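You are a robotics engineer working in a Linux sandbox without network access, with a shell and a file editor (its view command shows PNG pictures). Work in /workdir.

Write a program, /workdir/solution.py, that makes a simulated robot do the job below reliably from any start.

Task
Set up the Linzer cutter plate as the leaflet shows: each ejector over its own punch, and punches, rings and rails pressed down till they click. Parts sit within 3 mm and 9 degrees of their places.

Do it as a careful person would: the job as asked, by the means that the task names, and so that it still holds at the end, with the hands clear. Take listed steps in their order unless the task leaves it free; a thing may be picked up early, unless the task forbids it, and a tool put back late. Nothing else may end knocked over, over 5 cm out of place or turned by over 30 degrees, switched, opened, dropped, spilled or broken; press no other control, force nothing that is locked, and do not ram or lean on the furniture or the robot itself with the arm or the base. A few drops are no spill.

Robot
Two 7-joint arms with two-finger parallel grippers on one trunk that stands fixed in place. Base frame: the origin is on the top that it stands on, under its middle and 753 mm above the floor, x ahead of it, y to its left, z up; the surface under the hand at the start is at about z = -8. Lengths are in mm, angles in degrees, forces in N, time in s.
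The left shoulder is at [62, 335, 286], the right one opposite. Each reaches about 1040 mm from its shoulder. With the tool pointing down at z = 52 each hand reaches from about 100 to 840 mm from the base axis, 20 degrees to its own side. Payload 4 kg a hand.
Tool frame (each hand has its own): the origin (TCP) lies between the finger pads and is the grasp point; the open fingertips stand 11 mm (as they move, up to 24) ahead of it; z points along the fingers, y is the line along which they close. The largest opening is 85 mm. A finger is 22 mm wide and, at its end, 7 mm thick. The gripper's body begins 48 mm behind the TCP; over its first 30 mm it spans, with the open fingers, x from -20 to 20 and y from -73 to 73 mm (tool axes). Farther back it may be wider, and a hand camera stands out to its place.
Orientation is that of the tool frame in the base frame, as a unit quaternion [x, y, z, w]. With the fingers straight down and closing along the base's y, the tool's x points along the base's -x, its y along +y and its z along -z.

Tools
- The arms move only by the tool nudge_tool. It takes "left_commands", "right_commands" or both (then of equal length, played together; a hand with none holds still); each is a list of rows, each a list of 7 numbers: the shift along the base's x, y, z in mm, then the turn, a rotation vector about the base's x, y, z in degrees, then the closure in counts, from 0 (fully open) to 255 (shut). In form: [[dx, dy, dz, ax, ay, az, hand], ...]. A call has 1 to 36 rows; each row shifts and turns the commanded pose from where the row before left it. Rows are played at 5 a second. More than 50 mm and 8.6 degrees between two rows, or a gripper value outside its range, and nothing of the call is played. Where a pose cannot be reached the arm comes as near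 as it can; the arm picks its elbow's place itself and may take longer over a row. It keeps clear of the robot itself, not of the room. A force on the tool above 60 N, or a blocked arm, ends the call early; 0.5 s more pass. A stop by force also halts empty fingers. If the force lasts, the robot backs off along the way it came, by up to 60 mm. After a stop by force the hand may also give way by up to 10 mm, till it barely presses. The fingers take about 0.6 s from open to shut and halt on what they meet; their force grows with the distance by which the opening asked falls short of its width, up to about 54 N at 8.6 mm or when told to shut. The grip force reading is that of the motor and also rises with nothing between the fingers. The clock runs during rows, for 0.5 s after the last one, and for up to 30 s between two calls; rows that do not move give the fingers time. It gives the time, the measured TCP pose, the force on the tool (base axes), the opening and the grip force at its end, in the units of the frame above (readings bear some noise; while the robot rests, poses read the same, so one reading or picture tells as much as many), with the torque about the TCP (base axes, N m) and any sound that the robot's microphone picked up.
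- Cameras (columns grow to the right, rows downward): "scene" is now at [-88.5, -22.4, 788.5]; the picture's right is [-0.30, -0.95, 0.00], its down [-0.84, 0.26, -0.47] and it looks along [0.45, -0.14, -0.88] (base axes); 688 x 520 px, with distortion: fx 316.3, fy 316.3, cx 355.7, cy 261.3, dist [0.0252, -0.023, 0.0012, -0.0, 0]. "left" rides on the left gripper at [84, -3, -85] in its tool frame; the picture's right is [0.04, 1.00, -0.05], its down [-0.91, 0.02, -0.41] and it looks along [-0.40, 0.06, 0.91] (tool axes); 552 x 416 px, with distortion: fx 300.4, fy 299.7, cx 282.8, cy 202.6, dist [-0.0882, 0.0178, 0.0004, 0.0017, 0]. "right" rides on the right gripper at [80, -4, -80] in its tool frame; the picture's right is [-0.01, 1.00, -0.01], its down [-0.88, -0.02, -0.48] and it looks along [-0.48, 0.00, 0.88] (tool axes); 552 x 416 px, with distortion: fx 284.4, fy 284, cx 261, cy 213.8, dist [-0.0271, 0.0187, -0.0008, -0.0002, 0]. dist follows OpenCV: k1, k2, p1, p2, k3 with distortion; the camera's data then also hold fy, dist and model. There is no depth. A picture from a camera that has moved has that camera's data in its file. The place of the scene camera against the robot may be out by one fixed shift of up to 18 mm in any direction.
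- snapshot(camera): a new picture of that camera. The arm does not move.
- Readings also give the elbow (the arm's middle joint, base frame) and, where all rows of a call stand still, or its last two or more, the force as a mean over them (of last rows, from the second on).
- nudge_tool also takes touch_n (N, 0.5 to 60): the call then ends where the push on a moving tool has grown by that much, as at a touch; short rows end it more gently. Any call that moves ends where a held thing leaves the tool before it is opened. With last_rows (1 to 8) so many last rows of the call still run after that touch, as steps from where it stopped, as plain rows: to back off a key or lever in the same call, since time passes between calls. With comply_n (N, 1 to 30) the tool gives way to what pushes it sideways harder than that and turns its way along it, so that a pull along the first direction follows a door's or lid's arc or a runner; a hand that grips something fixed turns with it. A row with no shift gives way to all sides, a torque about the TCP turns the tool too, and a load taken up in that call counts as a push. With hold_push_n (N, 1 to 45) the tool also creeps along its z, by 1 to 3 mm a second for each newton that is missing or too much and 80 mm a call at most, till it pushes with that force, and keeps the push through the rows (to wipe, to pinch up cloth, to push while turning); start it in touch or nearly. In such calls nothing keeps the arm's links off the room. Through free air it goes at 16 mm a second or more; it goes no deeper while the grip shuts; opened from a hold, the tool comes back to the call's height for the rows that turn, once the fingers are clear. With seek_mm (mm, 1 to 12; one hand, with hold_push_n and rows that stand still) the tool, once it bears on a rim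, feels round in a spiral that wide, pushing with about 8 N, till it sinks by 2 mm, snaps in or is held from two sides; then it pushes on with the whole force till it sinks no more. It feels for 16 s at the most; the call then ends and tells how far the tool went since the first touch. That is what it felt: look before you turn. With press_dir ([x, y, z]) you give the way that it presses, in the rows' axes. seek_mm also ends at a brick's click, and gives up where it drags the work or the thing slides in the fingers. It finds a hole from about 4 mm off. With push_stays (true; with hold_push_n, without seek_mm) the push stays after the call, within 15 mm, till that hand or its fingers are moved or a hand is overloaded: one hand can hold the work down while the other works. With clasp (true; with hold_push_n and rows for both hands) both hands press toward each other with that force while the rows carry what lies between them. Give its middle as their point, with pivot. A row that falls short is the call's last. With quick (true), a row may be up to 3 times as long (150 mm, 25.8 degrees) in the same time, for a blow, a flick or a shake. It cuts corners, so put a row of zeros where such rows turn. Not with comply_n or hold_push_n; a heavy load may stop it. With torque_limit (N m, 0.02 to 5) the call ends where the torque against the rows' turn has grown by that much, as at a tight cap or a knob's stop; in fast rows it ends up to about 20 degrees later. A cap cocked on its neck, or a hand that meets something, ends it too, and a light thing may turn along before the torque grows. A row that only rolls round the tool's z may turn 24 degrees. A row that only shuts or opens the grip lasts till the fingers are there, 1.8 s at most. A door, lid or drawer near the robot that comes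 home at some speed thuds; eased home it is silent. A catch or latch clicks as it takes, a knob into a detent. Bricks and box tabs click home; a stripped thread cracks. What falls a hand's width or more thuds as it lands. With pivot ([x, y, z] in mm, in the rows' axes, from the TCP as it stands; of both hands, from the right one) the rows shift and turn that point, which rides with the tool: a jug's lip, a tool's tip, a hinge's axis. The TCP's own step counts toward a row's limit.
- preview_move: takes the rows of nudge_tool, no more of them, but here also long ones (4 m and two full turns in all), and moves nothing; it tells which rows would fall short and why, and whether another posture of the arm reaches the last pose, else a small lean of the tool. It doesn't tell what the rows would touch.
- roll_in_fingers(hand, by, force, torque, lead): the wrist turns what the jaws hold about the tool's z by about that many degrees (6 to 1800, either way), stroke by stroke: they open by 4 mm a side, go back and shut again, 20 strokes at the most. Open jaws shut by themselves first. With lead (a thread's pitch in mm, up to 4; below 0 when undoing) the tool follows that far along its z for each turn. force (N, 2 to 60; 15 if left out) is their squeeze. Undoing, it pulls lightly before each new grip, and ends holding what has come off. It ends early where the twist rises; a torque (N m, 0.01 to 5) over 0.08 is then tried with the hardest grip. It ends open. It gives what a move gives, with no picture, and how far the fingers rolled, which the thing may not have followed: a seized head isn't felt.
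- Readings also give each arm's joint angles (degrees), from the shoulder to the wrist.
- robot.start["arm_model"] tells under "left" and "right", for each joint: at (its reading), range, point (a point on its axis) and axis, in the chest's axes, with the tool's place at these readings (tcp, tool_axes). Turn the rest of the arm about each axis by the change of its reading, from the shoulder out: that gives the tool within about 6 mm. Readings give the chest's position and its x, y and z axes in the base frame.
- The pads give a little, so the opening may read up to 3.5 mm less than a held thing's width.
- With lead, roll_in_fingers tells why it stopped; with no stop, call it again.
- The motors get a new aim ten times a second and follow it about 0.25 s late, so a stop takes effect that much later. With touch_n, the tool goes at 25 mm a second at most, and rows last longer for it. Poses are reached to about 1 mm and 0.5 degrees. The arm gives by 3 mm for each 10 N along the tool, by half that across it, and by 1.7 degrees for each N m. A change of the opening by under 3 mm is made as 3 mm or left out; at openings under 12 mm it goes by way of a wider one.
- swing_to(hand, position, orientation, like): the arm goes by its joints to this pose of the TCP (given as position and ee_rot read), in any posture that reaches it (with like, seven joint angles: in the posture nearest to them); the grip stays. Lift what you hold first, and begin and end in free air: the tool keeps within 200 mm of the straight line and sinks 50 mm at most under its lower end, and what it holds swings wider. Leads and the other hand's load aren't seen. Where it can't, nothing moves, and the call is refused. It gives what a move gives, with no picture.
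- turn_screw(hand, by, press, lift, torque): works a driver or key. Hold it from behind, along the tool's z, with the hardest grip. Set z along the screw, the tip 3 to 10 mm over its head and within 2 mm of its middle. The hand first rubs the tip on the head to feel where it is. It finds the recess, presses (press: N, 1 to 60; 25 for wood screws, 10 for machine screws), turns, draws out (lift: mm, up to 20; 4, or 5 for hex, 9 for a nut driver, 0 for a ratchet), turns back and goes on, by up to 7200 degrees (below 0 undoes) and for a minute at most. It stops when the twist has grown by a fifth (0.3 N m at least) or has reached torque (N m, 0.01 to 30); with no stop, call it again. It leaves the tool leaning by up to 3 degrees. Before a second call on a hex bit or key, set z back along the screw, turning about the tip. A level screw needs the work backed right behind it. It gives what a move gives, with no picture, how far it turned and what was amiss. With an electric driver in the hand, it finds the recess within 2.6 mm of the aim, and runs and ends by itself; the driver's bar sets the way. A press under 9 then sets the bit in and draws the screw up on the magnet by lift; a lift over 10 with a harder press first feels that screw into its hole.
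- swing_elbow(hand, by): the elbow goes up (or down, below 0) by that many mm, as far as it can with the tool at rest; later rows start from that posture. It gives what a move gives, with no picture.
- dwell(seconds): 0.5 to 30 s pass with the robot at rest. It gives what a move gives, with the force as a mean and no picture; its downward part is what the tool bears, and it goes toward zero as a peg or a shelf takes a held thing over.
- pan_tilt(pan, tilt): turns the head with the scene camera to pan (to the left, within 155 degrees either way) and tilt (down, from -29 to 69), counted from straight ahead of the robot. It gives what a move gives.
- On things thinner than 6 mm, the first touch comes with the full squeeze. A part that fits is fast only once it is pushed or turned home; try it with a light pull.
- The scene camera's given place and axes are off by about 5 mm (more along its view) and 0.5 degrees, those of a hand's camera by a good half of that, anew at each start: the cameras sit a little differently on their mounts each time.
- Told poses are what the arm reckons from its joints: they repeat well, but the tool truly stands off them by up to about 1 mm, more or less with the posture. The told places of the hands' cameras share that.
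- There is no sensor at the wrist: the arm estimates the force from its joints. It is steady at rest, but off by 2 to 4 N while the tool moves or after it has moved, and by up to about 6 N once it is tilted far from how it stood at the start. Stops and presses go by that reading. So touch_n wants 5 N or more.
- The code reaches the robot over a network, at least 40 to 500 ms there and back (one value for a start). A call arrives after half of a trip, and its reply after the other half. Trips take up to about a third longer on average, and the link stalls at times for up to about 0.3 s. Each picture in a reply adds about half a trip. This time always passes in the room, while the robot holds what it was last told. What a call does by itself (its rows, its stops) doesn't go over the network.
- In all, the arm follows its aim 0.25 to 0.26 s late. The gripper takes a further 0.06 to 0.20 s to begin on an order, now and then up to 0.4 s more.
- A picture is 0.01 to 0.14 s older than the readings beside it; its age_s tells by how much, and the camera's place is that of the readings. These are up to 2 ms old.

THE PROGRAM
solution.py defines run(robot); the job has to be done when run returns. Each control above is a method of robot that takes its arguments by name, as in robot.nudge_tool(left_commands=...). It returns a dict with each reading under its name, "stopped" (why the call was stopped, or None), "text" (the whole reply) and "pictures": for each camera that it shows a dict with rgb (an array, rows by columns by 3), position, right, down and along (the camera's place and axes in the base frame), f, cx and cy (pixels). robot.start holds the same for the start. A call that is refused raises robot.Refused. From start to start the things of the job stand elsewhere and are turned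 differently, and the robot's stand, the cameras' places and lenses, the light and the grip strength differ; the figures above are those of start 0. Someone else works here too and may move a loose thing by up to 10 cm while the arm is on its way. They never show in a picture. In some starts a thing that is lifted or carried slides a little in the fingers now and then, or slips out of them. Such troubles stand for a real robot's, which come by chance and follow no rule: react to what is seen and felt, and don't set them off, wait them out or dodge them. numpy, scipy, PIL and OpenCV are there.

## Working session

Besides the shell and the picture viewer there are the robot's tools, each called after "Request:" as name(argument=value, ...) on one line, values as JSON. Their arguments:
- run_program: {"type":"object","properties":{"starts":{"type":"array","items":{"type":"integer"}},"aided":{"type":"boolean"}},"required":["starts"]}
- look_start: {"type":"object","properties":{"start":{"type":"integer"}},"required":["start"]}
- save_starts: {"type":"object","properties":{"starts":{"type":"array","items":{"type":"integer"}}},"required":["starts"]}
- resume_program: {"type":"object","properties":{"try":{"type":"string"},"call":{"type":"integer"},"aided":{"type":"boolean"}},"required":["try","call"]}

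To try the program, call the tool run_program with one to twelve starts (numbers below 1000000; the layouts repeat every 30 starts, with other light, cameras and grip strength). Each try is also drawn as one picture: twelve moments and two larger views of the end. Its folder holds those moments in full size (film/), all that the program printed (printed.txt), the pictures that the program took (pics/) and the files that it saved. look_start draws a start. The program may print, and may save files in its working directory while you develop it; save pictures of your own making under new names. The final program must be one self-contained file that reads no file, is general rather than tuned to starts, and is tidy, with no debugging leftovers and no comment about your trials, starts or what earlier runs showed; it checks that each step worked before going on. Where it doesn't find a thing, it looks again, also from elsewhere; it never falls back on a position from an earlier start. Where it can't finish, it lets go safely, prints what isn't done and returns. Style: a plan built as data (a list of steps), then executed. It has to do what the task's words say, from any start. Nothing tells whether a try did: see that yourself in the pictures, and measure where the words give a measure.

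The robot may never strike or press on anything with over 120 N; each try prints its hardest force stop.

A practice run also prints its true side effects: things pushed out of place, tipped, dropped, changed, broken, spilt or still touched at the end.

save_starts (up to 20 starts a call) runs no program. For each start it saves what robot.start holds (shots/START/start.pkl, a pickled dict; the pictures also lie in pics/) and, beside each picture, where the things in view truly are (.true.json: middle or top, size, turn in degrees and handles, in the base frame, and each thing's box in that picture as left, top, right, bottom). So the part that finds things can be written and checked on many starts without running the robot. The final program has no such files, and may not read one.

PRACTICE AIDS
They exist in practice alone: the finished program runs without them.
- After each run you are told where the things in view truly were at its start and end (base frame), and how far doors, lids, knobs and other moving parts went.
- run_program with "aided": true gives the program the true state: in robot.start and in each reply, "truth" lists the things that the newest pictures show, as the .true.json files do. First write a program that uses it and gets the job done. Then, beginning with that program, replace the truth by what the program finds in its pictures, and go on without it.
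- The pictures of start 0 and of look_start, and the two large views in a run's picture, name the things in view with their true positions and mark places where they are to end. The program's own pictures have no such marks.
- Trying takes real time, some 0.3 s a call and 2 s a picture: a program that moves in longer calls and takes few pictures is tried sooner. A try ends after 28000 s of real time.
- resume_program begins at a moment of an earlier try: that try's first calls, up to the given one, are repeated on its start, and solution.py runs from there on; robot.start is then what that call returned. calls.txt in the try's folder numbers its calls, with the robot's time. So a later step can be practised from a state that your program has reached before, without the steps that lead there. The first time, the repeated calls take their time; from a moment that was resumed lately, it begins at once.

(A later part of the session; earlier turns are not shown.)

```bash
cd /workdir && ls && wc -l src/*.py && cat build.py ed.py all.sh lg.sh
```

```text
all.sh
base.py
build.py
cfg.json
dev.py
e1.py
ed.py
kin0.py
lg.sh
lst.py
lst.txt
lst2.py
m22.pkl
meas0.py
meas1.py
meas2.py
meas3.py
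meas4.py
meas5.py
meas6.py
mont.py
pics
runs
shots
sim.py
solution.py
src
start0
t1.py
t2.py
t3.py
t4.py
t5.py
t6.py
t7.py
t8.py
t9.py
t_exp.py
t_survey.py
v
x1.py
x2.py
    91 src/a_geo.py
    91 src/b_shape.py
   167 src/c_parts.py
   112 src/d_view.py
   133 src/e_match.py
   283 src/g_arm.py
   147 src/h_world.py
   302 src/i_scout.py
   197 src/j_plan.py
   299 src/k_fit.py
    36 src/m_run.py
    42 src/y_dev.py
  1900 total
import glob,sys,re
s=''.join(open(f).read() for f in sorted(glob.glob('/workdir/src/*.py')))
args=sys.argv[1:]
if 'final' in args:
    s=''.join(l for l in s.splitlines(True) if not l.rstrip().endswith('# DEV'))
for a in args:
    if a.endswith('.py'): s+=open(a).read()
compile(s,'solution.py','exec')
open('/workdir/solution.py','w').write(s.rstrip()+'\n'); print(len(s.splitlines()),'lines')
def sub(f,a,b):
    f='/workdir/src/'+f; s=open(f).read(); assert s.count(a)==1,(f,s.count(a),a); open(f,'w').write(s.replace(a,b))
def between(f,a,b,new):
    f='/workdir/src/'+f; s=open(f).read(); i=s.index(a); j=s.index(b,i) if b else len(s); open(f,'w').write(s[:i]+new+s[j:])
#!/bin/bash
# usage: all.sh from to
cd /workdir; seq $1 $2 | timeout 560 xargs -P2 -n1 sh -c 'timeout 200 python3 sim.py $0 2>&1 | tail -1' | sort -n | cut -c1-330
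#!/bin/bash
# usage: lg.sh run [from-pattern] [lines] [exclude]
grep -v -E "${4:-travel|reply|above off}" /workdir/runs/$1/log.txt | awk -v pat="${2:-=====}" '$0~pat{p=1} p' | cut -c1-${W:-200} | sed 's/  */ /g' | head -${3:-60}
```

```bash
cd /workdir && cat src/g_arm.py src/h_world.py
```

```text
# --------------------------------------------------------------------------- arms

JOINT_GIVE = np.array([0.065] * 4 + [0.2] * 3)  # degrees by which each joint yields to 1 N m
TOOL_GIVE = 0.27  # mm by which the tool yields on top of that to 1 N along it


class Trouble(Exception):
    """A step went wrong in a way that a fresh look and a new attempt may mend."""


class Lost(Trouble):
    """The part at hand is not where it was thought to be."""


class Blocked(Trouble):
    """The hand has no clear way from where it is."""


class Slack(Trouble):
    """The part stands in the seat, but the seat does not take hold of it."""


class Linkage:
    """An arm's kinematics, from the model that the robot tells."""

    def __init__(self, model, chest):
        self.points, self.axes = np.array(model["point"]) + chest, unit(model["axis"])
        self.tcp, self.tool = np.array(model["tcp"]) + chest, np.array(model["tool_axes"]).T
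        self.low, self.high = np.array(model["range"]).T
        self.tcp, self.tool, self.points, self.axes = (v[0] for v in self.forward(-np.array([model["at"]])))
        self.shoulder = np.r_[self.points[0, :2], self.points[1, 2]]
        self.upper, self.fore, self.hand = np.diff([*self.points[1::2, 2], self.tcp[2]])

    def forward(self, postures):
        """TCP positions, tool axes, joint points and joint axes for rows of joint angles."""
        rotation, shift, points, axes = np.tile(np.eye(3), (len(postures), 1, 1)), 0.0, [], []
        for point, axis, angles in zip(self.points, self.axes, np.transpose(postures)):
            points.append(rotation @ point + shift)
            axes.append(rotation @ axis)
            rotation = rotation @ turn(angles[:, None] * axis)
            shift = points[-1] - rotation @ point
        return rotation @ self.tcp + shift, rotation @ self.tool, np.stack(points, 1), np.stack(axes, 1)

    def follow(self, postures, goal, rounds=7):
        """Bends each posture by the least that reaches the goal; keeps those within the joints' ranges."""
        for _ in range(rounds):
            tcp, tool, points, axes = self.forward(postures)
            error = np.c_[(goal[:3, 3] - tcp) / 300, np.radians(turn_vector(goal[:3, :3] @ tool.transpose(0, 2, 1)))]
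            rates = np.concatenate([np.cross(axes, tcp[:, None] - points) / 300, axes], axis=2)
            step = rates @ np.linalg.solve(rates.transpose(0, 2, 1) @ rates + 1e-4 * np.eye(6), error[..., None])
            postures = postures + np.clip(np.degrees(step[..., 0]), -20, 20)
        return postures[(abs(error).max(1) < 0.004) & (self.room(postures).min(1) > 1.5)]

    def trace(self, posture, path):
        """The postures that the arm takes when its tool is led along the path; None if a joint runs out."""
        postures = [posture[None]]
        for tool in path:
            postures.append(self.follow(postures[-1], tool, 4))
            if not len(postures[-1]):
                return None
        return np.vstack(postures)

    def raised(self, posture, tool, rise):
        """The tool pose and posture after as much of the rise as is in reach."""
        for share in (1, 0.6, 0.3):
            top = shifted(tool, Z * rise * share)
            for bent in self.follow(posture[None], top):
                if self.room(bent)[3] > 12:
                    return top, bent
        return tool, posture

    def sweep(self, first, last, bulge):
        """Postures, a row apart, in which the wrist turns evenly while the TCP goes round the shoulder.

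        The bulge takes the TCP farther from the shoulder in the middle of its way.
        """
        ends = self.forward(np.array([first, last]))[0] - self.shoulder

        def postures(count):
            radius, bearing, height = np.linspace(*np.c_[norm(ends[:, :2]), heading(ends.T), ends[:, 2]], count).T
            radius = radius + bulge * np.sin(np.linspace(0, np.pi, count))
            line, rows = np.c_[polar(radius, bearing), height] + self.shoulder, np.linspace(first, last, count)
            for _ in range(8):
                tcp, _, points, axes = self.forward(rows)
                rates = np.cross(axes, tcp[:, None] - points)[:, :4]
                step = rates @ np.linalg.solve(rates.transpose(0, 2, 1) @ rates + 3000 * np.eye(3), (line - tcp)[..., None])
                rows[:, :4] = np.clip(rows[:, :4] + np.degrees(step[..., 0]), self.low[:4] + 3, self.high[:4] - 3)
            return rows

        tcp, tool = self.forward(postures(40))[:2]
        turning = norm(turn_vector(tool[1:] @ tool[:-1].transpose(0, 2, 1))).max() / 8.2
        return postures(int(39 * max(turning, norm(np.diff(tcp, axis=0)).max() / 40)) + 2)

    def pressing(self, posture, tool, force):
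        """The pose to aim at so that the yielding arm stays at the tool pose and pushes straight down."""
        tcp, _, points, axes = (v[0] for v in self.forward(posture[None]))
        levers = np.cross(axes, tcp - points)
        bends = -JOINT_GIVE * force * levers[:, 2] / 1000
        return pose(tool[:3, 3] + np.radians(bends) @ levers - TOOL_GIVE * force * Z, turn(bends @ axes) @ tool[:3, :3])

    def room(self, postures):
        return np.minimum(postures - self.low, self.high - postures)

    def postures(self, goal):
        """Postures that reach the goal, with the elbow swung to several sides."""
        reach = goal[:3, 3] - self.hand * goal[:3, 2] - self.shoulder
        span, way = norm(reach), unit(reach)
        if not 225 < span < self.upper + self.fore - 8:
            return np.empty((0, 7))
        along = (span ** 2 + self.upper ** 2 - self.fore ** 2) / (2 * span)
        up = unit(Z - way * way[2])
        swings = polar(np.sqrt(self.upper ** 2 - along ** 2), np.repeat([-45, -30, -15, 0, 15, 30, 45], 4))
        elbows = way * along + swings @ [up, np.cross(way, up)]
        flips = [np.resize([1, 1, -1, -1], len(elbows)), 1, np.resize([1, -1], len(elbows))]
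        frame, angles = np.tile(np.eye(3), (len(elbows), 1, 1)), []
        for limb, flip in zip([elbows, reach - elbows, goal[None, :3, 2]], flips):
            local = (unit(limb)[:, None] @ frame)[:, 0]
            angles += [heading(local.T * flip), flip * angle_between(local, Z)]
            frame = frame @ turn(angles[-2][:, None] * Z) @ turn(angles[-1][:, None] * Y)
        angles.append(heading((frame.transpose(0, 2, 1) @ goal[:3, :3] @ self.tool.T)[:, :, 0].T))
        return self.follow(np.transpose(angles) * np.sign(self.axes.sum(1)), goal, 4)

    def strain(self, postures):
        """Grows as postures near the joints' ends, straighten the wrist or swing the elbow aside."""
        _, _, points, axes = self.forward(postures)
        cramped = (np.maximum(0, [30, 20, 30, 8, 30, 20, 40] - self.room(postures)) ** 2).sum(1) / 60
        return (cramped + 10 * axes[:, 3, 2] ** 2 + np.maximum(0, 18 - abs(postures[:, 5])) / 3
                + (postures[:, [0, 2, 4]] ** 2).sum(1) / 100 ** 2)

    def spine(self, postures, whole=False):
        """Points along the middle of the upper arm, forearm and wrist; the whole has the shoulder and hand, too."""
        tcp, _, points, _ = self.forward(postures)
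        if whole:
            points = np.concatenate([points, (0.3 * points[:, -1] + 0.7 * tcp)[:, None]], axis=1)
        return np.concatenate([points[:, 2 - whole:], (points[:, 1:-1] + points[:, 2:]) / 2], axis=1)

    def apart(self, postures, points):
        """How near the arm's middle comes to the points in each posture."""
        return norm(self.spine(postures, True)[:, :, None] - points).min((1, 2))


class Arm:
    """One arm with its gripper and camera."""

    def __init__(self, robot, side, readings):
        self.robot, self.side, self.readings = robot, side, readings
        self.outward = 1 if side == "left" else -1
        self.linkage = Linkage(robot.start["arm_model"][side], np.array(robot.start["chest position"]))
        self.mount, self.aim, self.closure = np.eye(4), self.tool, 0.0
        self.held, self.hold, self.clicked, self.popped = None, None, False, False
        self.told_camera = inverse(self.tool) @ View(robot.start["pictures"][side], self.mount).told

    def reading(self, name):
        return np.array(self.readings[f"{self.side}_{name}"], float)

    @property
    def tool(self):
        return pose(self.reading("position"), Rotation.from_quat(self.reading("ee_rot")).as_matrix())

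    @property
    def posture(self):
        return self.reading("joint angles")

    @property
    def gap(self):
        return float(self.reading("finger_gap"))

    @property
    def load(self):
        """The held part, where it is now."""
        return Thing(self.held.name, self.held.shape, self.tool @ self.hold)

    def unload(self):
        self.held.pose, self.held = self.load.pose, None

    def heed(self, reply):
        """Takes in a reply's readings and sounds, and makes sure that a held part is still held."""
        self.readings.update(reply)
        for sound in re.findall("snap|click|pop", " ".join(re.findall("heard:.*", reply["text"]))):
            self.clicked = sound != "pop"
            self.popped |= sound == "pop"
        if self.held and (self.gap < 8 or "left the tool" in reply["text"]):
            name, self.aim = self.held.name, self.tool
            self.unload()
            raise Lost(f"the {name} slipped out")
        return reply

    def look(self):
        picture = self.heed(self.robot.snapshot(camera=self.side))["pictures"][self.side]
        keep_view(self, picture)  # DEV
        return View(picture, self.mount, self.tool, self.gap)

    def looking_at(self, target, distance, bearing, slant):
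        """The tool pose that puts the camera at this bearing from the target and this far off the vertical."""
        camera = self.told_camera @ self.mount
        ray = camera[:3, :3] @ unit([0, -0.2, 1])
        lean = np.degrees(np.arctan2(-ray[0], ray[2])) - slant
        rotation = turn(Z * (bearing + 180)) @ turn(Y * lean) @ DOWN
        return pose(target - rotation @ (camera[:3, 3] + distance * ray), rotation)

    def rows(self, path, stride=45.0):
        rows = []
        for a, b in zip([self.aim] + path, path):
            step = np.r_[b[:3, 3] - a[:3, 3], turn_vector(b[:3, :3] @ a[:3, :3].T)]
            count = int(max(1, np.ceil(norm(step[:3]) / stride), np.ceil(norm(step[3:]) / 8.4)))
            rows += [[*map(float, step / count), self.closure]] * count
        return rows

    def play(self, rows, **options):
        return self.heed(self.robot.nudge_tool(**{f"{self.side}_commands": rows}, **options))

    def can_follow(self, path):
        rows = self.rows(path)
        while len(rows) > 36:
            pairs = [np.array(rows[i:i + 2]) for i in range(0, len(rows), 2)]
            rows = [[*map(float, pair[:, :6].sum(0)), self.closure] for pair in pairs]
        reply = self.robot.preview_move(**{f"{self.side}_commands": rows})
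        if "fall short" in reply["text"]: log("preview", reply["text"][:200])  # DEV
        return "fall short" not in reply["text"]

    def move(self, *path, stride=45.0, **options):
        """Moves along straight lines through the poses. Gives the reason if it was stopped."""
        rows = self.rows(list(path), stride)
        for first in range(0, len(rows), 36):
            reply = self.play(rows[first:first + 36], **options)
            if reply["stopped"]:
                self.aim = self.tool
                if "left the tool" in reply["text"] and len(path) == 1:
                    return self.move(*path, stride=stride, **options)
                return reply["stopped"]
        self.aim = path[-1]
        return None

    def shift(self, by, **options):
        return self.move(shifted(self.aim, by), **options)

    def settle(self, goal, within=0.25):
        """Moves to the goal and takes out what the joints' friction leaves of the way."""
        self.move(goal, stride=10)
        for _ in range(4):
            shift, twist = goal[:3, 3] - self.tool[:3, 3], goal[:3, :3] @ self.tool[:3, :3].T
            if norm(shift[:2]) < within and norm(turn_vector(twist)) < 1.2 * within or norm(shift) > 5:
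                break
            self.move(pose(self.aim[:3, 3] + 0.9 * shift, twist @ self.aim[:3, :3]))

    def seek(self):
        """Feels round under a light push till the held part sinks into its seat."""
        self.play([[0.0] * 6 + [self.closure]] * 5, hold_push_n=9, press_dir=[0, 0, -1], seek_mm=2.5)
        self.aim = shifted(self.tool, -Z * TOOL_GIVE * max(0.0, self.reading("force")[2]))
        self.move(self.tool)

    def press(self):
        """Builds up a straight downward push till something clicks or the fingers slip, and takes it off again."""
        start, posture, force = self.tool, self.posture, 0.0
        for wanted in (14, 23, 31, 38, 44, 49, 50):
            force += wanted - self.reading("force")[2]
            drift = (self.tool - start)[:3, 3] * [1, 1, 0]
            stopped = self.move(self.linkage.pressing(posture, shifted(start, -drift), min(force, wanted + 20)), stride=4)
            log("  press", wanted, round(force), "F", self.reading("force"), "drift", (self.tool - start)[:3, 3], self.gap, self.clicked)  # DEV
            if stopped or self.clicked or self.miss(start)[0] > 4.5:
                break
        self.move(start, stride=8)

    def swing(self, goal, posture):
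        try:
            reply = self.robot.swing_to(hand=self.side, position=goal[:3, 3].tolist(), like=posture.tolist(),
                                        orientation=Rotation.from_matrix(goal[:3, :3]).as_quat().tolist())
        except self.robot.Refused as refusal:
            log("refused", refusal)  # DEV
            raise Blocked(f"the {self.side} arm cannot get there") from refusal
        stopped = self.heed(reply)["stopped"]
        self.aim = self.tool if stopped else goal
        return stopped

    def set_gap(self, gap):
        self.closure = 255.0 if gap <= 0 else closure_for(gap)
        self.play([[0.0] * 6 + [self.closure]])

    def miss(self, goal):
        """How far the tool is from the goal: mm, degrees."""
        return norm(goal[:3, 3] - self.tool[:3, 3]), norm(turn_vector(goal[:3, :3] @ self.tool[:3, :3].T))


# --------------------------------------------------------------------------- free space

class Space:
    """What stands on the table, and moves that keep clear of it."""

    def __init__(self, robot):
        self.robot = robot
        readings = dict(robot.start)
        self.arms = [Arm(robot, side, readings) for side in ("left", "right")]
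        self.floor, self.scale = -5.0, 1.0
        self.plate = self.leaflet = None
        self.boards, self.parts, self.clutter = [], [], []
        self.berths, self.parked = {}, {}
        post = slab(110, 110, 330, 50)
        mast = Shape([(circle(75, 12), 0, 850, False, False)], 50)
        self.posts = [Thing("arm's foot", post, pose(arm.linkage.shoulder * [1, 1, 0] - 20 * Z)) for arm in self.arms]
        self.posts.append(Thing("mast", mast, pose(-20 * Z)))

    def things(self, but=()):
        everything = [self.plate, self.leaflet, *self.boards, *self.parts, *self.posts]
        but = [*but, *(arm.held for arm in self.arms)]
        return [thing for thing in everything if thing not in but and thing and thing.pose is not None]

    def other(self, arm):
        return self.arms[arm is self.arms[0]]

    def clearance(self, points, but=(), enough=40.0):
        """The least distance from the points to any thing, the table, or the walls behind and left of it."""
        least = min(enough, points[:, 2].min() - self.floor)
        low, high = points.min(0), points.max(0)
        for thing in self.things(but) + self.clutter:
            if norm(np.clip(thing.middle, low, high) - thing.middle) < thing.shape.radius + enough:
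                local = apply(inverse(thing.pose), points)
                least = min(least, thing.shape.distance(local).min())
        if self.leaflet:
            right = self.leaflet.pose[:3, 0]
            offsets = points - self.leaflet.middle
            to_wall = max(662, 55 + (self.leaflet.middle - self.arms[0].linkage.shoulder) @ right)
            least = min(least, to_wall + (offsets @ right).min(), 90 - (offsets @ np.cross(Z, right)).max())
        return least

    def hand_clearance(self, arm, tool, gap=None, but=()):
        points = gripper_skin(round(arm.gap if gap is None else gap))
        if arm.held and gap is None:
            points = np.vstack([points, apply(arm.hold, arm.held.sketch.points)])
        return self.clearance(apply(tool, points), but)

    def limb_clearance(self, arm, postures, but):
        return self.clearance(arm.linkage.spine(np.atleast_2d(postures)).reshape(-1, 3), but, 70) - 48

    def limbs_clear(self, arm, postures):
        """Whether the arm keeps off the room and the other arm on its way through these postures."""
        other, postures = self.other(arm), np.vstack([arm.posture, postures])
        apart = arm.linkage.apart(postures, other.linkage.spine(other.posture[None], True)[0])
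        return (apart.min() > min(140, apart[0] - 8, apart[-1] - 8) and self.limb_clearance(arm, postures, self.posts)
                > min(8.0, self.limb_clearance(arm, postures[[0, -1]], self.posts) - 4))

    def best_posture(self, arm, goal, near=None, margin=8):
        """The most comfortable posture for the goal and its cost, or (None, inf)."""
        postures = arm.linkage.postures(goal)
        if len(postures):
            costs = arm.linkage.strain(postures)
            if near is not None:
                costs += abs(postures - near).max(1) / 90
            if self.other(arm) in self.parked:
                costs += np.maximum(0, 215 - arm.linkage.apart(postures, self.parked[self.other(arm)])) ** 2 / 300
            for k in np.argsort(costs):
                if self.limb_clearance(arm, postures[k], self.posts[:2]) > margin:
                    return postures[k], costs[k]
        return None, np.inf

    def reach(self, arm, first, last, near=None):
        """The best posture for the first pose, and the cost of going on straight from there to the last."""
        posture, cost = self.best_posture(arm, first, near, 15)
        if posture is not None:
            for bent in arm.linkage.follow(posture[None], last):
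                if self.limb_clearance(arm, bent, self.posts[:2]) > 10:
                    return posture, cost + max(0, 12 - arm.linkage.room(bent).min()) ** 2 / 8
        return None, np.inf

    def route(self, arm, goal, posture):
        """The lowest clear way: straight up, across, and straight down. Gives the poses and postures across."""
        start = arm.tool
        margin = min(14.0, self.hand_clearance(arm, start) + 6, self.hand_clearance(arm, goal) + 6)
        for rise, bulge in sorted(grid((0, 25, 50, 85, 130, 190), (0, 60, -60, 130, -130)), key=lambda way: abs(way).sum()):
            level = min(start[2, 3], goal[2, 3]) + rise
            (up, first), (over, last) = (arm.linkage.raised(q, end, max(level - end[2, 3], rise / 3))
                                         for q, end in ((arm.posture, start), (posture, goal)))
            sweep = arm.linkage.sweep(first, last, bulge)
            path = [pose(*pair) for pair in zip(*arm.linkage.forward(sweep)[:2])]
            path[0], path[-1] = up, over
            needed = margin
            if rise + abs(bulge) > 100:
                needed = max(5.0, min(margin, self.hand_clearance(arm, up) - 3, self.hand_clearance(arm, over) - 3))
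            if self.limbs_clear(arm, sweep) and all(self.hand_clearance(arm, tool) > needed for tool in path):
                return path, sweep
            if rise in (50, 190) and not bulge: _LOG[rise] = ("limbs", self.limbs_clear(arm, sweep), round(self.limb_clearance(arm, sweep, self.posts)), "margin", round(needed), [round(self.hand_clearance(arm, tool)) for tool in path[::3]])  # DEV
        log("blocked", arm.side, start[:3, 3].round(), goal[:3, 3].round(), arm.posture.round(), posture.round(), _LOG[50], _LOG[190])  # DEV
        raise Blocked(f"the {arm.side} hand has no clear way")

    def park(self, arm):
        """Takes the hand up and as far out to its own side as there is room, unless it is there."""
        if arm not in self.berths:
            for bearing in np.arange(70, -31, -10) * arm.outward:
                spot = arm.linkage.shoulder[:2] + polar(360, bearing)
                self.berths[arm] = pose([*spot, self.floor + 220], turn(Z * (bearing + 180)) @ DOWN)
                if self.hand_clearance(arm, self.berths[arm], 85) > 35:
                    break
        if arm.miss(self.berths[arm])[0] > 60:
            self.travel(arm, self.berths[arm], alone=False)
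        self.parked[arm] = arm.linkage.spine(arm.posture[None], True)[0]

    def travel(self, arm, goal, alone=True):
        """Takes the hand through free air to the goal; the other hand first makes way if it is to be alone."""
        if alone:
            self.park(self.other(arm))
        for facing in (arm.tool, goal):
            try:
                return self.go(arm, goal)
            except Blocked:
                log("detour")  # DEV
                self.go(arm, pose([390, 120 * arm.outward, self.floor + 230], turn(Z * heading(-facing[:3, 0])) @ DOWN))
        return self.go(arm, goal)

    def go(self, arm, goal):
        """Leads the tool along its route if the elbow then keeps its place; else drives the joints."""
        arm.aim = arm.tool
        posture, _ = self.best_posture(arm, goal, arm.posture)
        if posture is None:
            raise Trouble(f"the {arm.side} hand cannot reach there")
        path, sweep = self.route(arm, goal, posture)
        led = arm.linkage.trace(arm.posture, path + [goal])
        if (led is not None and self.limbs_clear(arm, led)
                and np.diff(arm.linkage.strain(np.array([posture, led[-1]]))) < 3 and arm.can_follow(path + [goal])):
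            stopped = arm.move(*path, goal)
            log("travel", arm.side, goal[:3, 3], len(path), posture.round(), (arm.posture - posture).round(), abs(arm.posture - led[-1]).max().round())  # DEV
        else:
            log("travel by joints", arm.side, goal[:3, 3], len(path), arm.posture.round(), posture.round(), None if led is None else (led[-1].round(), self.limbs_clear(arm, led)))  # DEV
            stopped = arm.move(path[0])
            for k in np.linspace(0, len(path) - 1, len(path) // 10 + 2).astype(int)[1:]:
                stopped = stopped or arm.swing(path[k], sweep[k])
            stopped = stopped or arm.move(goal)
        if stopped or arm.miss(goal)[0] > 5 or arm.miss(goal)[1] > 2.5:
            arm.aim = arm.tool
            raise Trouble(f"the {arm.side} hand did not get there")
```

```bash
cd /workdir && cat src/j_plan.py src/m_run.py src/y_dev.py
```

```text
# --------------------------------------------------------------------------- choosing grips

Grip = namedtuple("Grip", "cost arm tool width opening purpose goal")
PAD_DEPTH = 9.0  # from the fingertip to the middle of the grip
GRIP_INSET = {"punch": 8.0, "ejector": 2.5, "ring": 5.5, "rail": 8.0}  # from the part's top to the middle of the grip
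STANDOFF = 45.0


class Planner(Scout):
    """Chooses how to take a part and where to bring it next."""

    def ways_to_hold(self, part, leans, sideways):
        """Yields (cost, tool pose, width); `leans` count from the part's axis, or from its side if sideways."""
        acrosses = [Z] if sideways else part.flats()
        level = unit(np.cross(part.pose[2, :3], Z))
        if 50 < part.tilt < 130 and not sideways:
            acrosses.append(level)
        for across in acrosses:
            width, middle = part.squeeze(across)
            base, stations = (np.cross(level, Z) if sideways else -Z), (0,)
            if part.kind == "rail":
                base = -Y * np.sign(part.pose[2, 1]) if sideways else -Z
                stations = (-68, 68, -88, 88, -35, 35) if sideways else (0, -25, 25)
            for lean, station, sign in grid(leans, stations, (1, -1)):
                ahead = turn(across * lean) @ base
                point = middle + station * X - Z * ahead[2] * (middle[2] - GRIP_INSET[part.kind])
                axes = np.transpose([np.cross(sign * across, ahead), sign * across, ahead])
                tool = part.pose @ pose(point - ahead * (fingertip(width) - PAD_DEPTH), axes)
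                slope = abs(90 - angle_between(tool[:3, 1], Z))
                if angle_between(tool[:3, 2], -Z) < 72 and slope < 46:
                    habit = abs(abs(lean) - leans[0]) / 6 + abs(abs(station) - abs(stations[0])) / 8
                    yield habit + slope / 3, tool, width

    def clear_grip(self, arm, part, tool, width):
        """Raises the grip and narrows its opening till it is clear. Gives (cost, tool, opening) or None."""
        def room(lift, gap, back=0.0):
            return self.hand_clearance(arm, shifted(tool, lift * Z) @ pose(-back * Z), gap, [part])

        underside = apply(part.pose, part.shape.corners)[:, 2].min()
        above = apply(tool, gripper_skin(round(width)))[:, 2].min() - underside
        best, most = None, 7 + 5 * abs(tool[2, 0])
        for spare in (14, 9, 5.5):
            lift = np.clip(1.8 - min(room(4, width) - 4, room(4, width + spare) - 4, above + 0.4), 0, most)
            least = min(room(lift, width), *(room(lift, width + spare, back) for back in (0, 20, STANDOFF)))
            cost = lift / 3 + (14 - spare) / 2 + max(0, 6 - room(lift + 6, width + spare))
            if least > 1.0 and (best is None or cost < best[0]):
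                best = cost, shifted(tool, lift * Z), width + spare
            if best and best[0] < 2.5:
                break
        return best

    def best_goal(self, arm, part, hold, opening, goals, near):
        """The best of the goals, given as (cost, the part's pose), for a part that is held like this."""
        best = np.inf, None
        for cost, goal in sorted(goals, key=lambda entry: entry[0])[:90]:
            if cost + 1.5 > best[0]:
                break
            tool = goal @ inverse(hold)
            room = self.hand_clearance(arm, shifted(tool, 2 * Z), opening, [part])
            if room > 2.5:
                cost += self.reach(arm, shifted(tool, 40 * Z), tool, near)[1] + max(0, 8 - room) / 2
                if cost < best[0]:
                    best = cost, goal
        return best

    def seats(self, part, seat):
        return [(0.0, self.plate.pose @ seat @ symmetry) for symmetry in part.symmetries]

    def set_on_top(self, part, rotation, spot):
        """The part's pose on a free, level place at the spot and the room round it, or (None, 0)."""
        at = pose([*spot, 0], rotation) @ pose(-part.shape.middle)
        points, level, but = apply(at, part.sketch.points), self.floor, [part]
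        for board in self.boards:
            if abs(apply(inverse(board.pose), points)[:, :2]).max() < board.shape.outline.max() + (
                    20 if part.kind == "rail" else -22):
                level, but = board.pose[2, 3] + board.shape.height, [part, board]
        rise = Z * (level - points[:, 2].min())
        room = min(thing.shape.distance(apply(inverse(thing.pose), points + rise)).min()
                   for thing in self.things(but) + self.clutter)
        return (shifted(at, rise), room) if room > 28 else (None, 0.0)

    def free_places(self, arm, part, rotation, seat):
        """Places (cost, pose) at which to put the part down, in easy reach of a hand that can also reach its seat."""
        def handy(hand, points, most):
            distance = norm(points - hand.linkage.shoulder[:2])
            return (distance > 290) & (distance < most)

        target = (self.plate.pose @ seat)[:2, 3]
        spots = grid(range(170, 461, 30), self.plate.middle[1] + np.arange(-420, 421, 30))
        fitters = [hand for hand in self.arms if norm(target - hand.linkage.shoulder[:2]) < 620]
        spots = spots[handy(arm, spots, 640) & np.any([handy(hand, spots, 580) for hand in fitters], axis=0)]
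        rooms = [max(self.set_on_top(part, turn(Z * a) @ rotation, spot)[1] for a in (0, 45, 90, 135)) for spot in spots]
        costs = norm(spots - part.middle[:2]) / 120 + np.maximum(0, 75 - np.array(rooms)) / 8
        chosen, places = [], []
        for cost, spot in sorted(zip(costs, map(tuple, spots))):
            if len(chosen) < 7 and all(norm(np.subtract(spot, other)) > 70 for other in chosen):
                chosen.append(spot)
                places += [(cost, self.set_on_top(part, turn(Z * a) @ rotation, spot)[0]) for a in range(0, 360, 30)]
        return [place for place in places if place[1] is not None]

    def resting_place(self, arm):
        """Where the hand can put down the part that it holds, on the side that is lowest now."""
        part = arm.held
        part.pose = arm.load.pose
        sides = np.array([Z, *part.flats()]) @ part.pose[:3, :3].T
        level = turn_onto(max([*sides, *-sides], key=lambda side: side[2]), Z) @ part.pose[:3, :3]
        places = self.free_places(arm, part, level, np.eye(4))
        goal = self.best_goal(arm, part, arm.hold, arm.gap + 12, places, arm.posture)[1]
        if goal is None:
            raise Trouble(f"there is no room to put the {part.name} down")
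        return goal

    def pressing_pose(self, arm, part, point, gap):
        """A tool pose, as upright as may be, in which the fingertips rest on the point."""
        pads, tips = pad_model(gap)
        best = np.inf, None
        for swing, lean in sorted(grid(range(-180, 180, 30), (0, -12, 12, -24, 24)), key=lambda way: abs(way) @ [1, 9]):
            cost = abs(swing) / 30 + abs(lean) * 0.3
            if cost + 3 > best[0]:
                break
            tool = pose(rotation=turn(Z * (heading(-arm.tool[:3, 0]) + swing)) @ turn(Y * lean) @ DOWN)
            points = apply(tool @ tips, pads.points)
            tool = shifted(tool, point - points[points[:, 2] < points[:, 2].min() + 0.1].mean(0))
            if self.hand_clearance(arm, shifted(tool, 5 * Z), gap, [part]) > 4:
                best = min(best, (cost + self.reach(arm, shifted(tool, 16 * Z), shifted(tool, -25 * Z))[1], tool), key=lambda entry: entry[0])
        if best[1] is None:
            raise Trouble(f"the {arm.side} hand cannot press on the {part.name}")
        return best[1]

    def stages(self, part):
        """What may be done with the part next: (purpose, the leans to try, sideways). Only the first is progress."""
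        def both(*leans):
            return [sign * lean for lean in leans for sign in (1, -1) if sign > 0 or lean % 180]

        if part.tilt < (40 if part.kind == "rail" else 50):
            return [("seat", both(0, 10, 20, 30), False), ("stand", both(0, 15, 30, 45), False)]
        if part.kind == "rail":
            return [("hand over", both(0, 12, 24), True)]
        if part.tilt < 130:
            return [("stand", both(60, 65, 55, 45, 35, 30, 25), False),
                    ("lay", both(90, 75, 105, 60, 120, 45, 135), False), ("lay", both(0, 15, 30), True)]
        return [("lay", both(150, 120, 155, 115, 135), False), ("carry", both(180, 165, 150, 135), False)]

    def goals(self, arm, part, purpose, tool, seat):
        if purpose == "seat":
            return self.seats(part, seat)
        axis = part.pose[:3, 2]
        if purpose == "lay" and part.tilt >= 130:
            end = unit(np.cross(tool[:3, 1], Z))
            end = min(end, -end, key=lambda way: (turn_onto(axis, way) @ tool[:3, 2])[2])
        else:
            end = {"stand": Z, "lay": unit(axis * [1, 1, 0]), "carry": -Z}[purpose]
        key = arm.side, *end.round(2)
        if key not in self.known_places:
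            places = self.free_places(arm, part, turn_onto(axis, end) @ part.pose[:3, :3], seat)
            places = [(cost, at) for cost, at in places if norm((at - part.pose)[:3, 2:].T) @ [60, 1] > 40]
            if purpose != "stand":
                places = [(cost + self.tipping_cost(part, at), at) for cost, at in places]
            self.known_places[key] = places
        return self.known_places[key]

    def tipping_cost(self, part, at):
        """How awkward it would be to take the part from this pose with the lean that tipping it by 90 degrees needs."""
        rotation = turn(Z * (heading(at[:3, 2] + 0.01 * at[:3, 0]) + 180)) @ turn(-30 * Y) @ DOWN
        tool = pose(apply(at, part.shape.middle) + 4 * Z, rotation) @ pose(-22 * Z)
        if self.hand_clearance(self.arms[0], tool, np.ptp(part.shape.outline) + 20, [part]) < 5:
            return np.inf
        return min(self.best_posture(arm, tool)[1] for arm in self.arms)

    def choose_grip(self, part, seat, favourite=None, shunned=()):
        """The best grip for the next stage on the part's way to its seat; grips like the shunned ones count less."""
        self.known_places, options, best = {}, [], Grip(60.0 + 8 * part.moves, *[None] * 6)
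        for rank, (purpose, leans, sideways) in enumerate(self.stages(part)):
            for cost, tool, width in self.ways_to_hold(part, leans, sideways):
                cost += 4 * sum(norm(turn_vector(tool[:3, :3] @ old[:3, :3].T)) < 20 for old in shunned)
                cost += rank and 10 + 2 * rank + 8 * part.moves
                options += [(cost + 2.5 * (favourite not in (None, arm)), arm, tool, width, purpose) for arm in self.arms]
        for cost, arm, tool, width, purpose in sorted(options, key=lambda option: option[0]):
            if cost + 1.5 > best.cost:
                break
            posture, strain = self.reach(arm, shifted(tool, 3 * Z) @ pose(-STANDOFF * Z), tool, favourite and arm.posture)
            clear = cost + strain < best.cost and self.clear_grip(arm, part, tool, width)
            if not clear:
                continue
            cost, tool, opening, goal = cost + strain + clear[0], *clear[1:], None
            if purpose != "hand over" and cost < best.cost:
                goals = self.goals(arm, part, purpose, tool, seat)
                more, goal = self.best_goal(arm, part, inverse(tool) @ part.pose, width + 10, goals, posture)
                cost += more
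            if cost < best.cost:
                best = Grip(cost, arm, tool, width, opening, purpose, goal)
        if not best.arm:
            raise Trouble(f"neither hand can get at the {part.name}")
        log("grip", part.name, f"tilt {part.tilt:.0f}", best.purpose, best.arm.side, f"cost {best.cost:.1f} w {best.width:.1f} open {best.opening:.1f}", "z", best.tool[:3, 2], "x", best.tool[:3, 0], "goal", None if best.goal is None else best.goal[:3, 3].round())  # DEV
        return best


# --------------------------------------------------------------------------- the job

Step = namedtuple("Step", "part place seats")


def make_plan(pockets, scale):
    """The leaflet's steps in their order: each part, and the seats (poses on the plate) that may take it."""
    bosses = dict(zip(pockets, (-PITCH, 0, PITCH)))
    steps = ([(f"{name} punch", "in its pocket", [(x, 0, DECK)]) for name, x in bosses.items()]
             + [(f"{name} ejector", "over its punch", [(x, 0, DECK + BOSS)]) for name, x in bosses.items()]
             + [("ring", "round an ejector", [(x, 0, DECK) for x in bosses.values()])] * 3
             + [("rail", "on a pair of pins", [(0, PIN_Y, DECK), (0, -PIN_Y, DECK)])] * 2)
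    return [Step(part, place, [pose(seat) for seat in scale * np.array(seats)]) for part, place, seats in steps]


def run(robot):
    robot = dev_wrap(robot)  # DEV
    return dev_run(dev_resume(robot) or Fitter(robot))  # DEV
    fitter = Fitter(robot)
    for _ in range(3):
        try:
            fitter.survey()
            break
        except (Trouble, robot.Refused) as trouble:
            print(f"Looking again: {trouble}.")
    else:
        print("Nothing is done: the plate and its parts were not found.")
        return
    plan = make_plan(fitter.pockets, fitter.scale)
    while plan and fitter.fit_part(plan[0].part, plan[0].seats):
        plan.pop(0)
    fitter.withdraw()
    for step in plan:
        print(f"Not done: {step.part} {step.place}.")
    if not plan:
        print("The cutter plate is set up.")
import pickle as _pickle, time as _time  # DEV
_LOG = dict(views=[], notes=[], t0=_time.time(), tag='', calls=0)  # DEV
np.set_printoptions(precision=2, suppress=True, linewidth=200, legacy='1.25')  # DEV
_LOGFILE = None if 'OFFLINE' in globals() else open('log.txt', 'w')  # DEV
def log(*a): print(f"[{_time.time() - _LOG['t0']:.0f} v{len(_LOG['views'])}]", *a, file=_LOGFILE, flush=True)  # DEV
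def keep_view(arm, picture): _LOG['views'].append(dict(hand=arm.side, tag=_LOG['tag'], pic=picture, tool=arm.tool, gap=arm.gap, truth=_LOG.get('truth'), clock=arm.readings['clock']))  # DEV
def keep(**k): _LOG['notes'].append(dict(n=len(_LOG['views']), **k))  # DEV
def dump(**k): _pickle.dump({**_LOG, **k}, open('log.pkl', 'wb'))  # DEV
def note_reply(n, k, r):  # DEV
    if n in ('preview_move', 'pan_tilt'): return  # DEV
    side = k.get('hand') or k.get('camera') or ('left' if 'left_commands' in k else 'right')  # DEV
    extra = [l[:110] for l in r['text'].split('\n') if l.startswith(('heard', 'stopped', 'left hand', 'right hand', 'the '))]  # DEV
    options = {a: b for a, b in k.items() if a.endswith(('_n', '_mm'))}  # DEV
    if (extra or options) and side != 'scene': log('  reply', side, n, len(k.get(side + '_commands', [])), options, r.get('clock'), r.get(side + '_position'), 'F', r.get(side + '_force'), 'gap', r.get(side + '_finger_gap'), extra)  # DEV
import os as _os, json as _json  # DEV
_CFG = _json.load(open('/workdir/cfg.json')) if 'CFG' not in globals() and _os.path.exists('/workdir/cfg.json') else globals().get('CFG', {})  # DEV
class dev_wrap:  # DEV
    def __init__(s, r): s.r, s.start, s.Refused = r, r.start, r.Refused  # DEV
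    def __getattr__(s, n):  # DEV
        def f(**k): _LOG['calls'] += 1; assert _time.time() - _LOG['t0'] < 2700; r = getattr(s.r, n)(**k); _LOG['truth'] = r.get('truth'); note_reply(n, k, r); return r  # DEV
        return f  # DEV
class _P(_pickle.Pickler):  # DEV
    def persistent_id(s, o): return 'robot' if isinstance(o, dev_wrap) else o.__name__ if isinstance(o, type) and globals().get(o.__name__) is o and o.__module__ == __name__ else None  # DEV
def dev_load(f, robot):  # DEV
    u = _pickle.Unpickler(open(f, 'rb')); u.persistent_load = lambda i: robot if i == 'robot' else globals()[i]; return u.load()  # DEV
def dev_state(w):  # DEV
    import copyreg  # DEV
    for k in ('pictures', 'arm_model'): w.arms[0].readings.pop(k, None)  # DEV
    _P(open(f"state{_LOG['calls']:04d}.pkl", 'wb')).dump(w)  # DEV
def dev_resume(robot):  # DEV
    if robot.start['clock'] > 1: _LOG['calls'] = int(_CFG['state'][-8:-4]); w = dev_load(_CFG['state'], robot); w.arms[0].readings.update(robot.start); w.__dict__.setdefault('parked', {}); return w  # DEV
def dev_run(w):  # DEV
    try:  # DEV
        if not w.parts: w.survey(); w.done = 0  # DEV
        for step in make_plan(w.pockets, w.scale)[w.done:_CFG.get('until', 99)]:  # DEV
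            dev_state(w); log('=====', step.part, step.place, 'call', _LOG['calls'])  # DEV
            if w.done not in _CFG.get('skip', []) and not w.fit_part(step.part, step.seats): print('NOT DONE', step.part); break  # DEV
            w.done += 1  # DEV
        dev_state(w); w.withdraw(); print('done', w.done)  # DEV
    except Exception:  # DEV
        import traceback; print(traceback.format_exc()[-700:]); log(traceback.format_exc())  # DEV
    dev_state(w); dump(start=w.robot.start, mounts=[a.mount for a in w.arms], scale=w.scale)  # DEV
```

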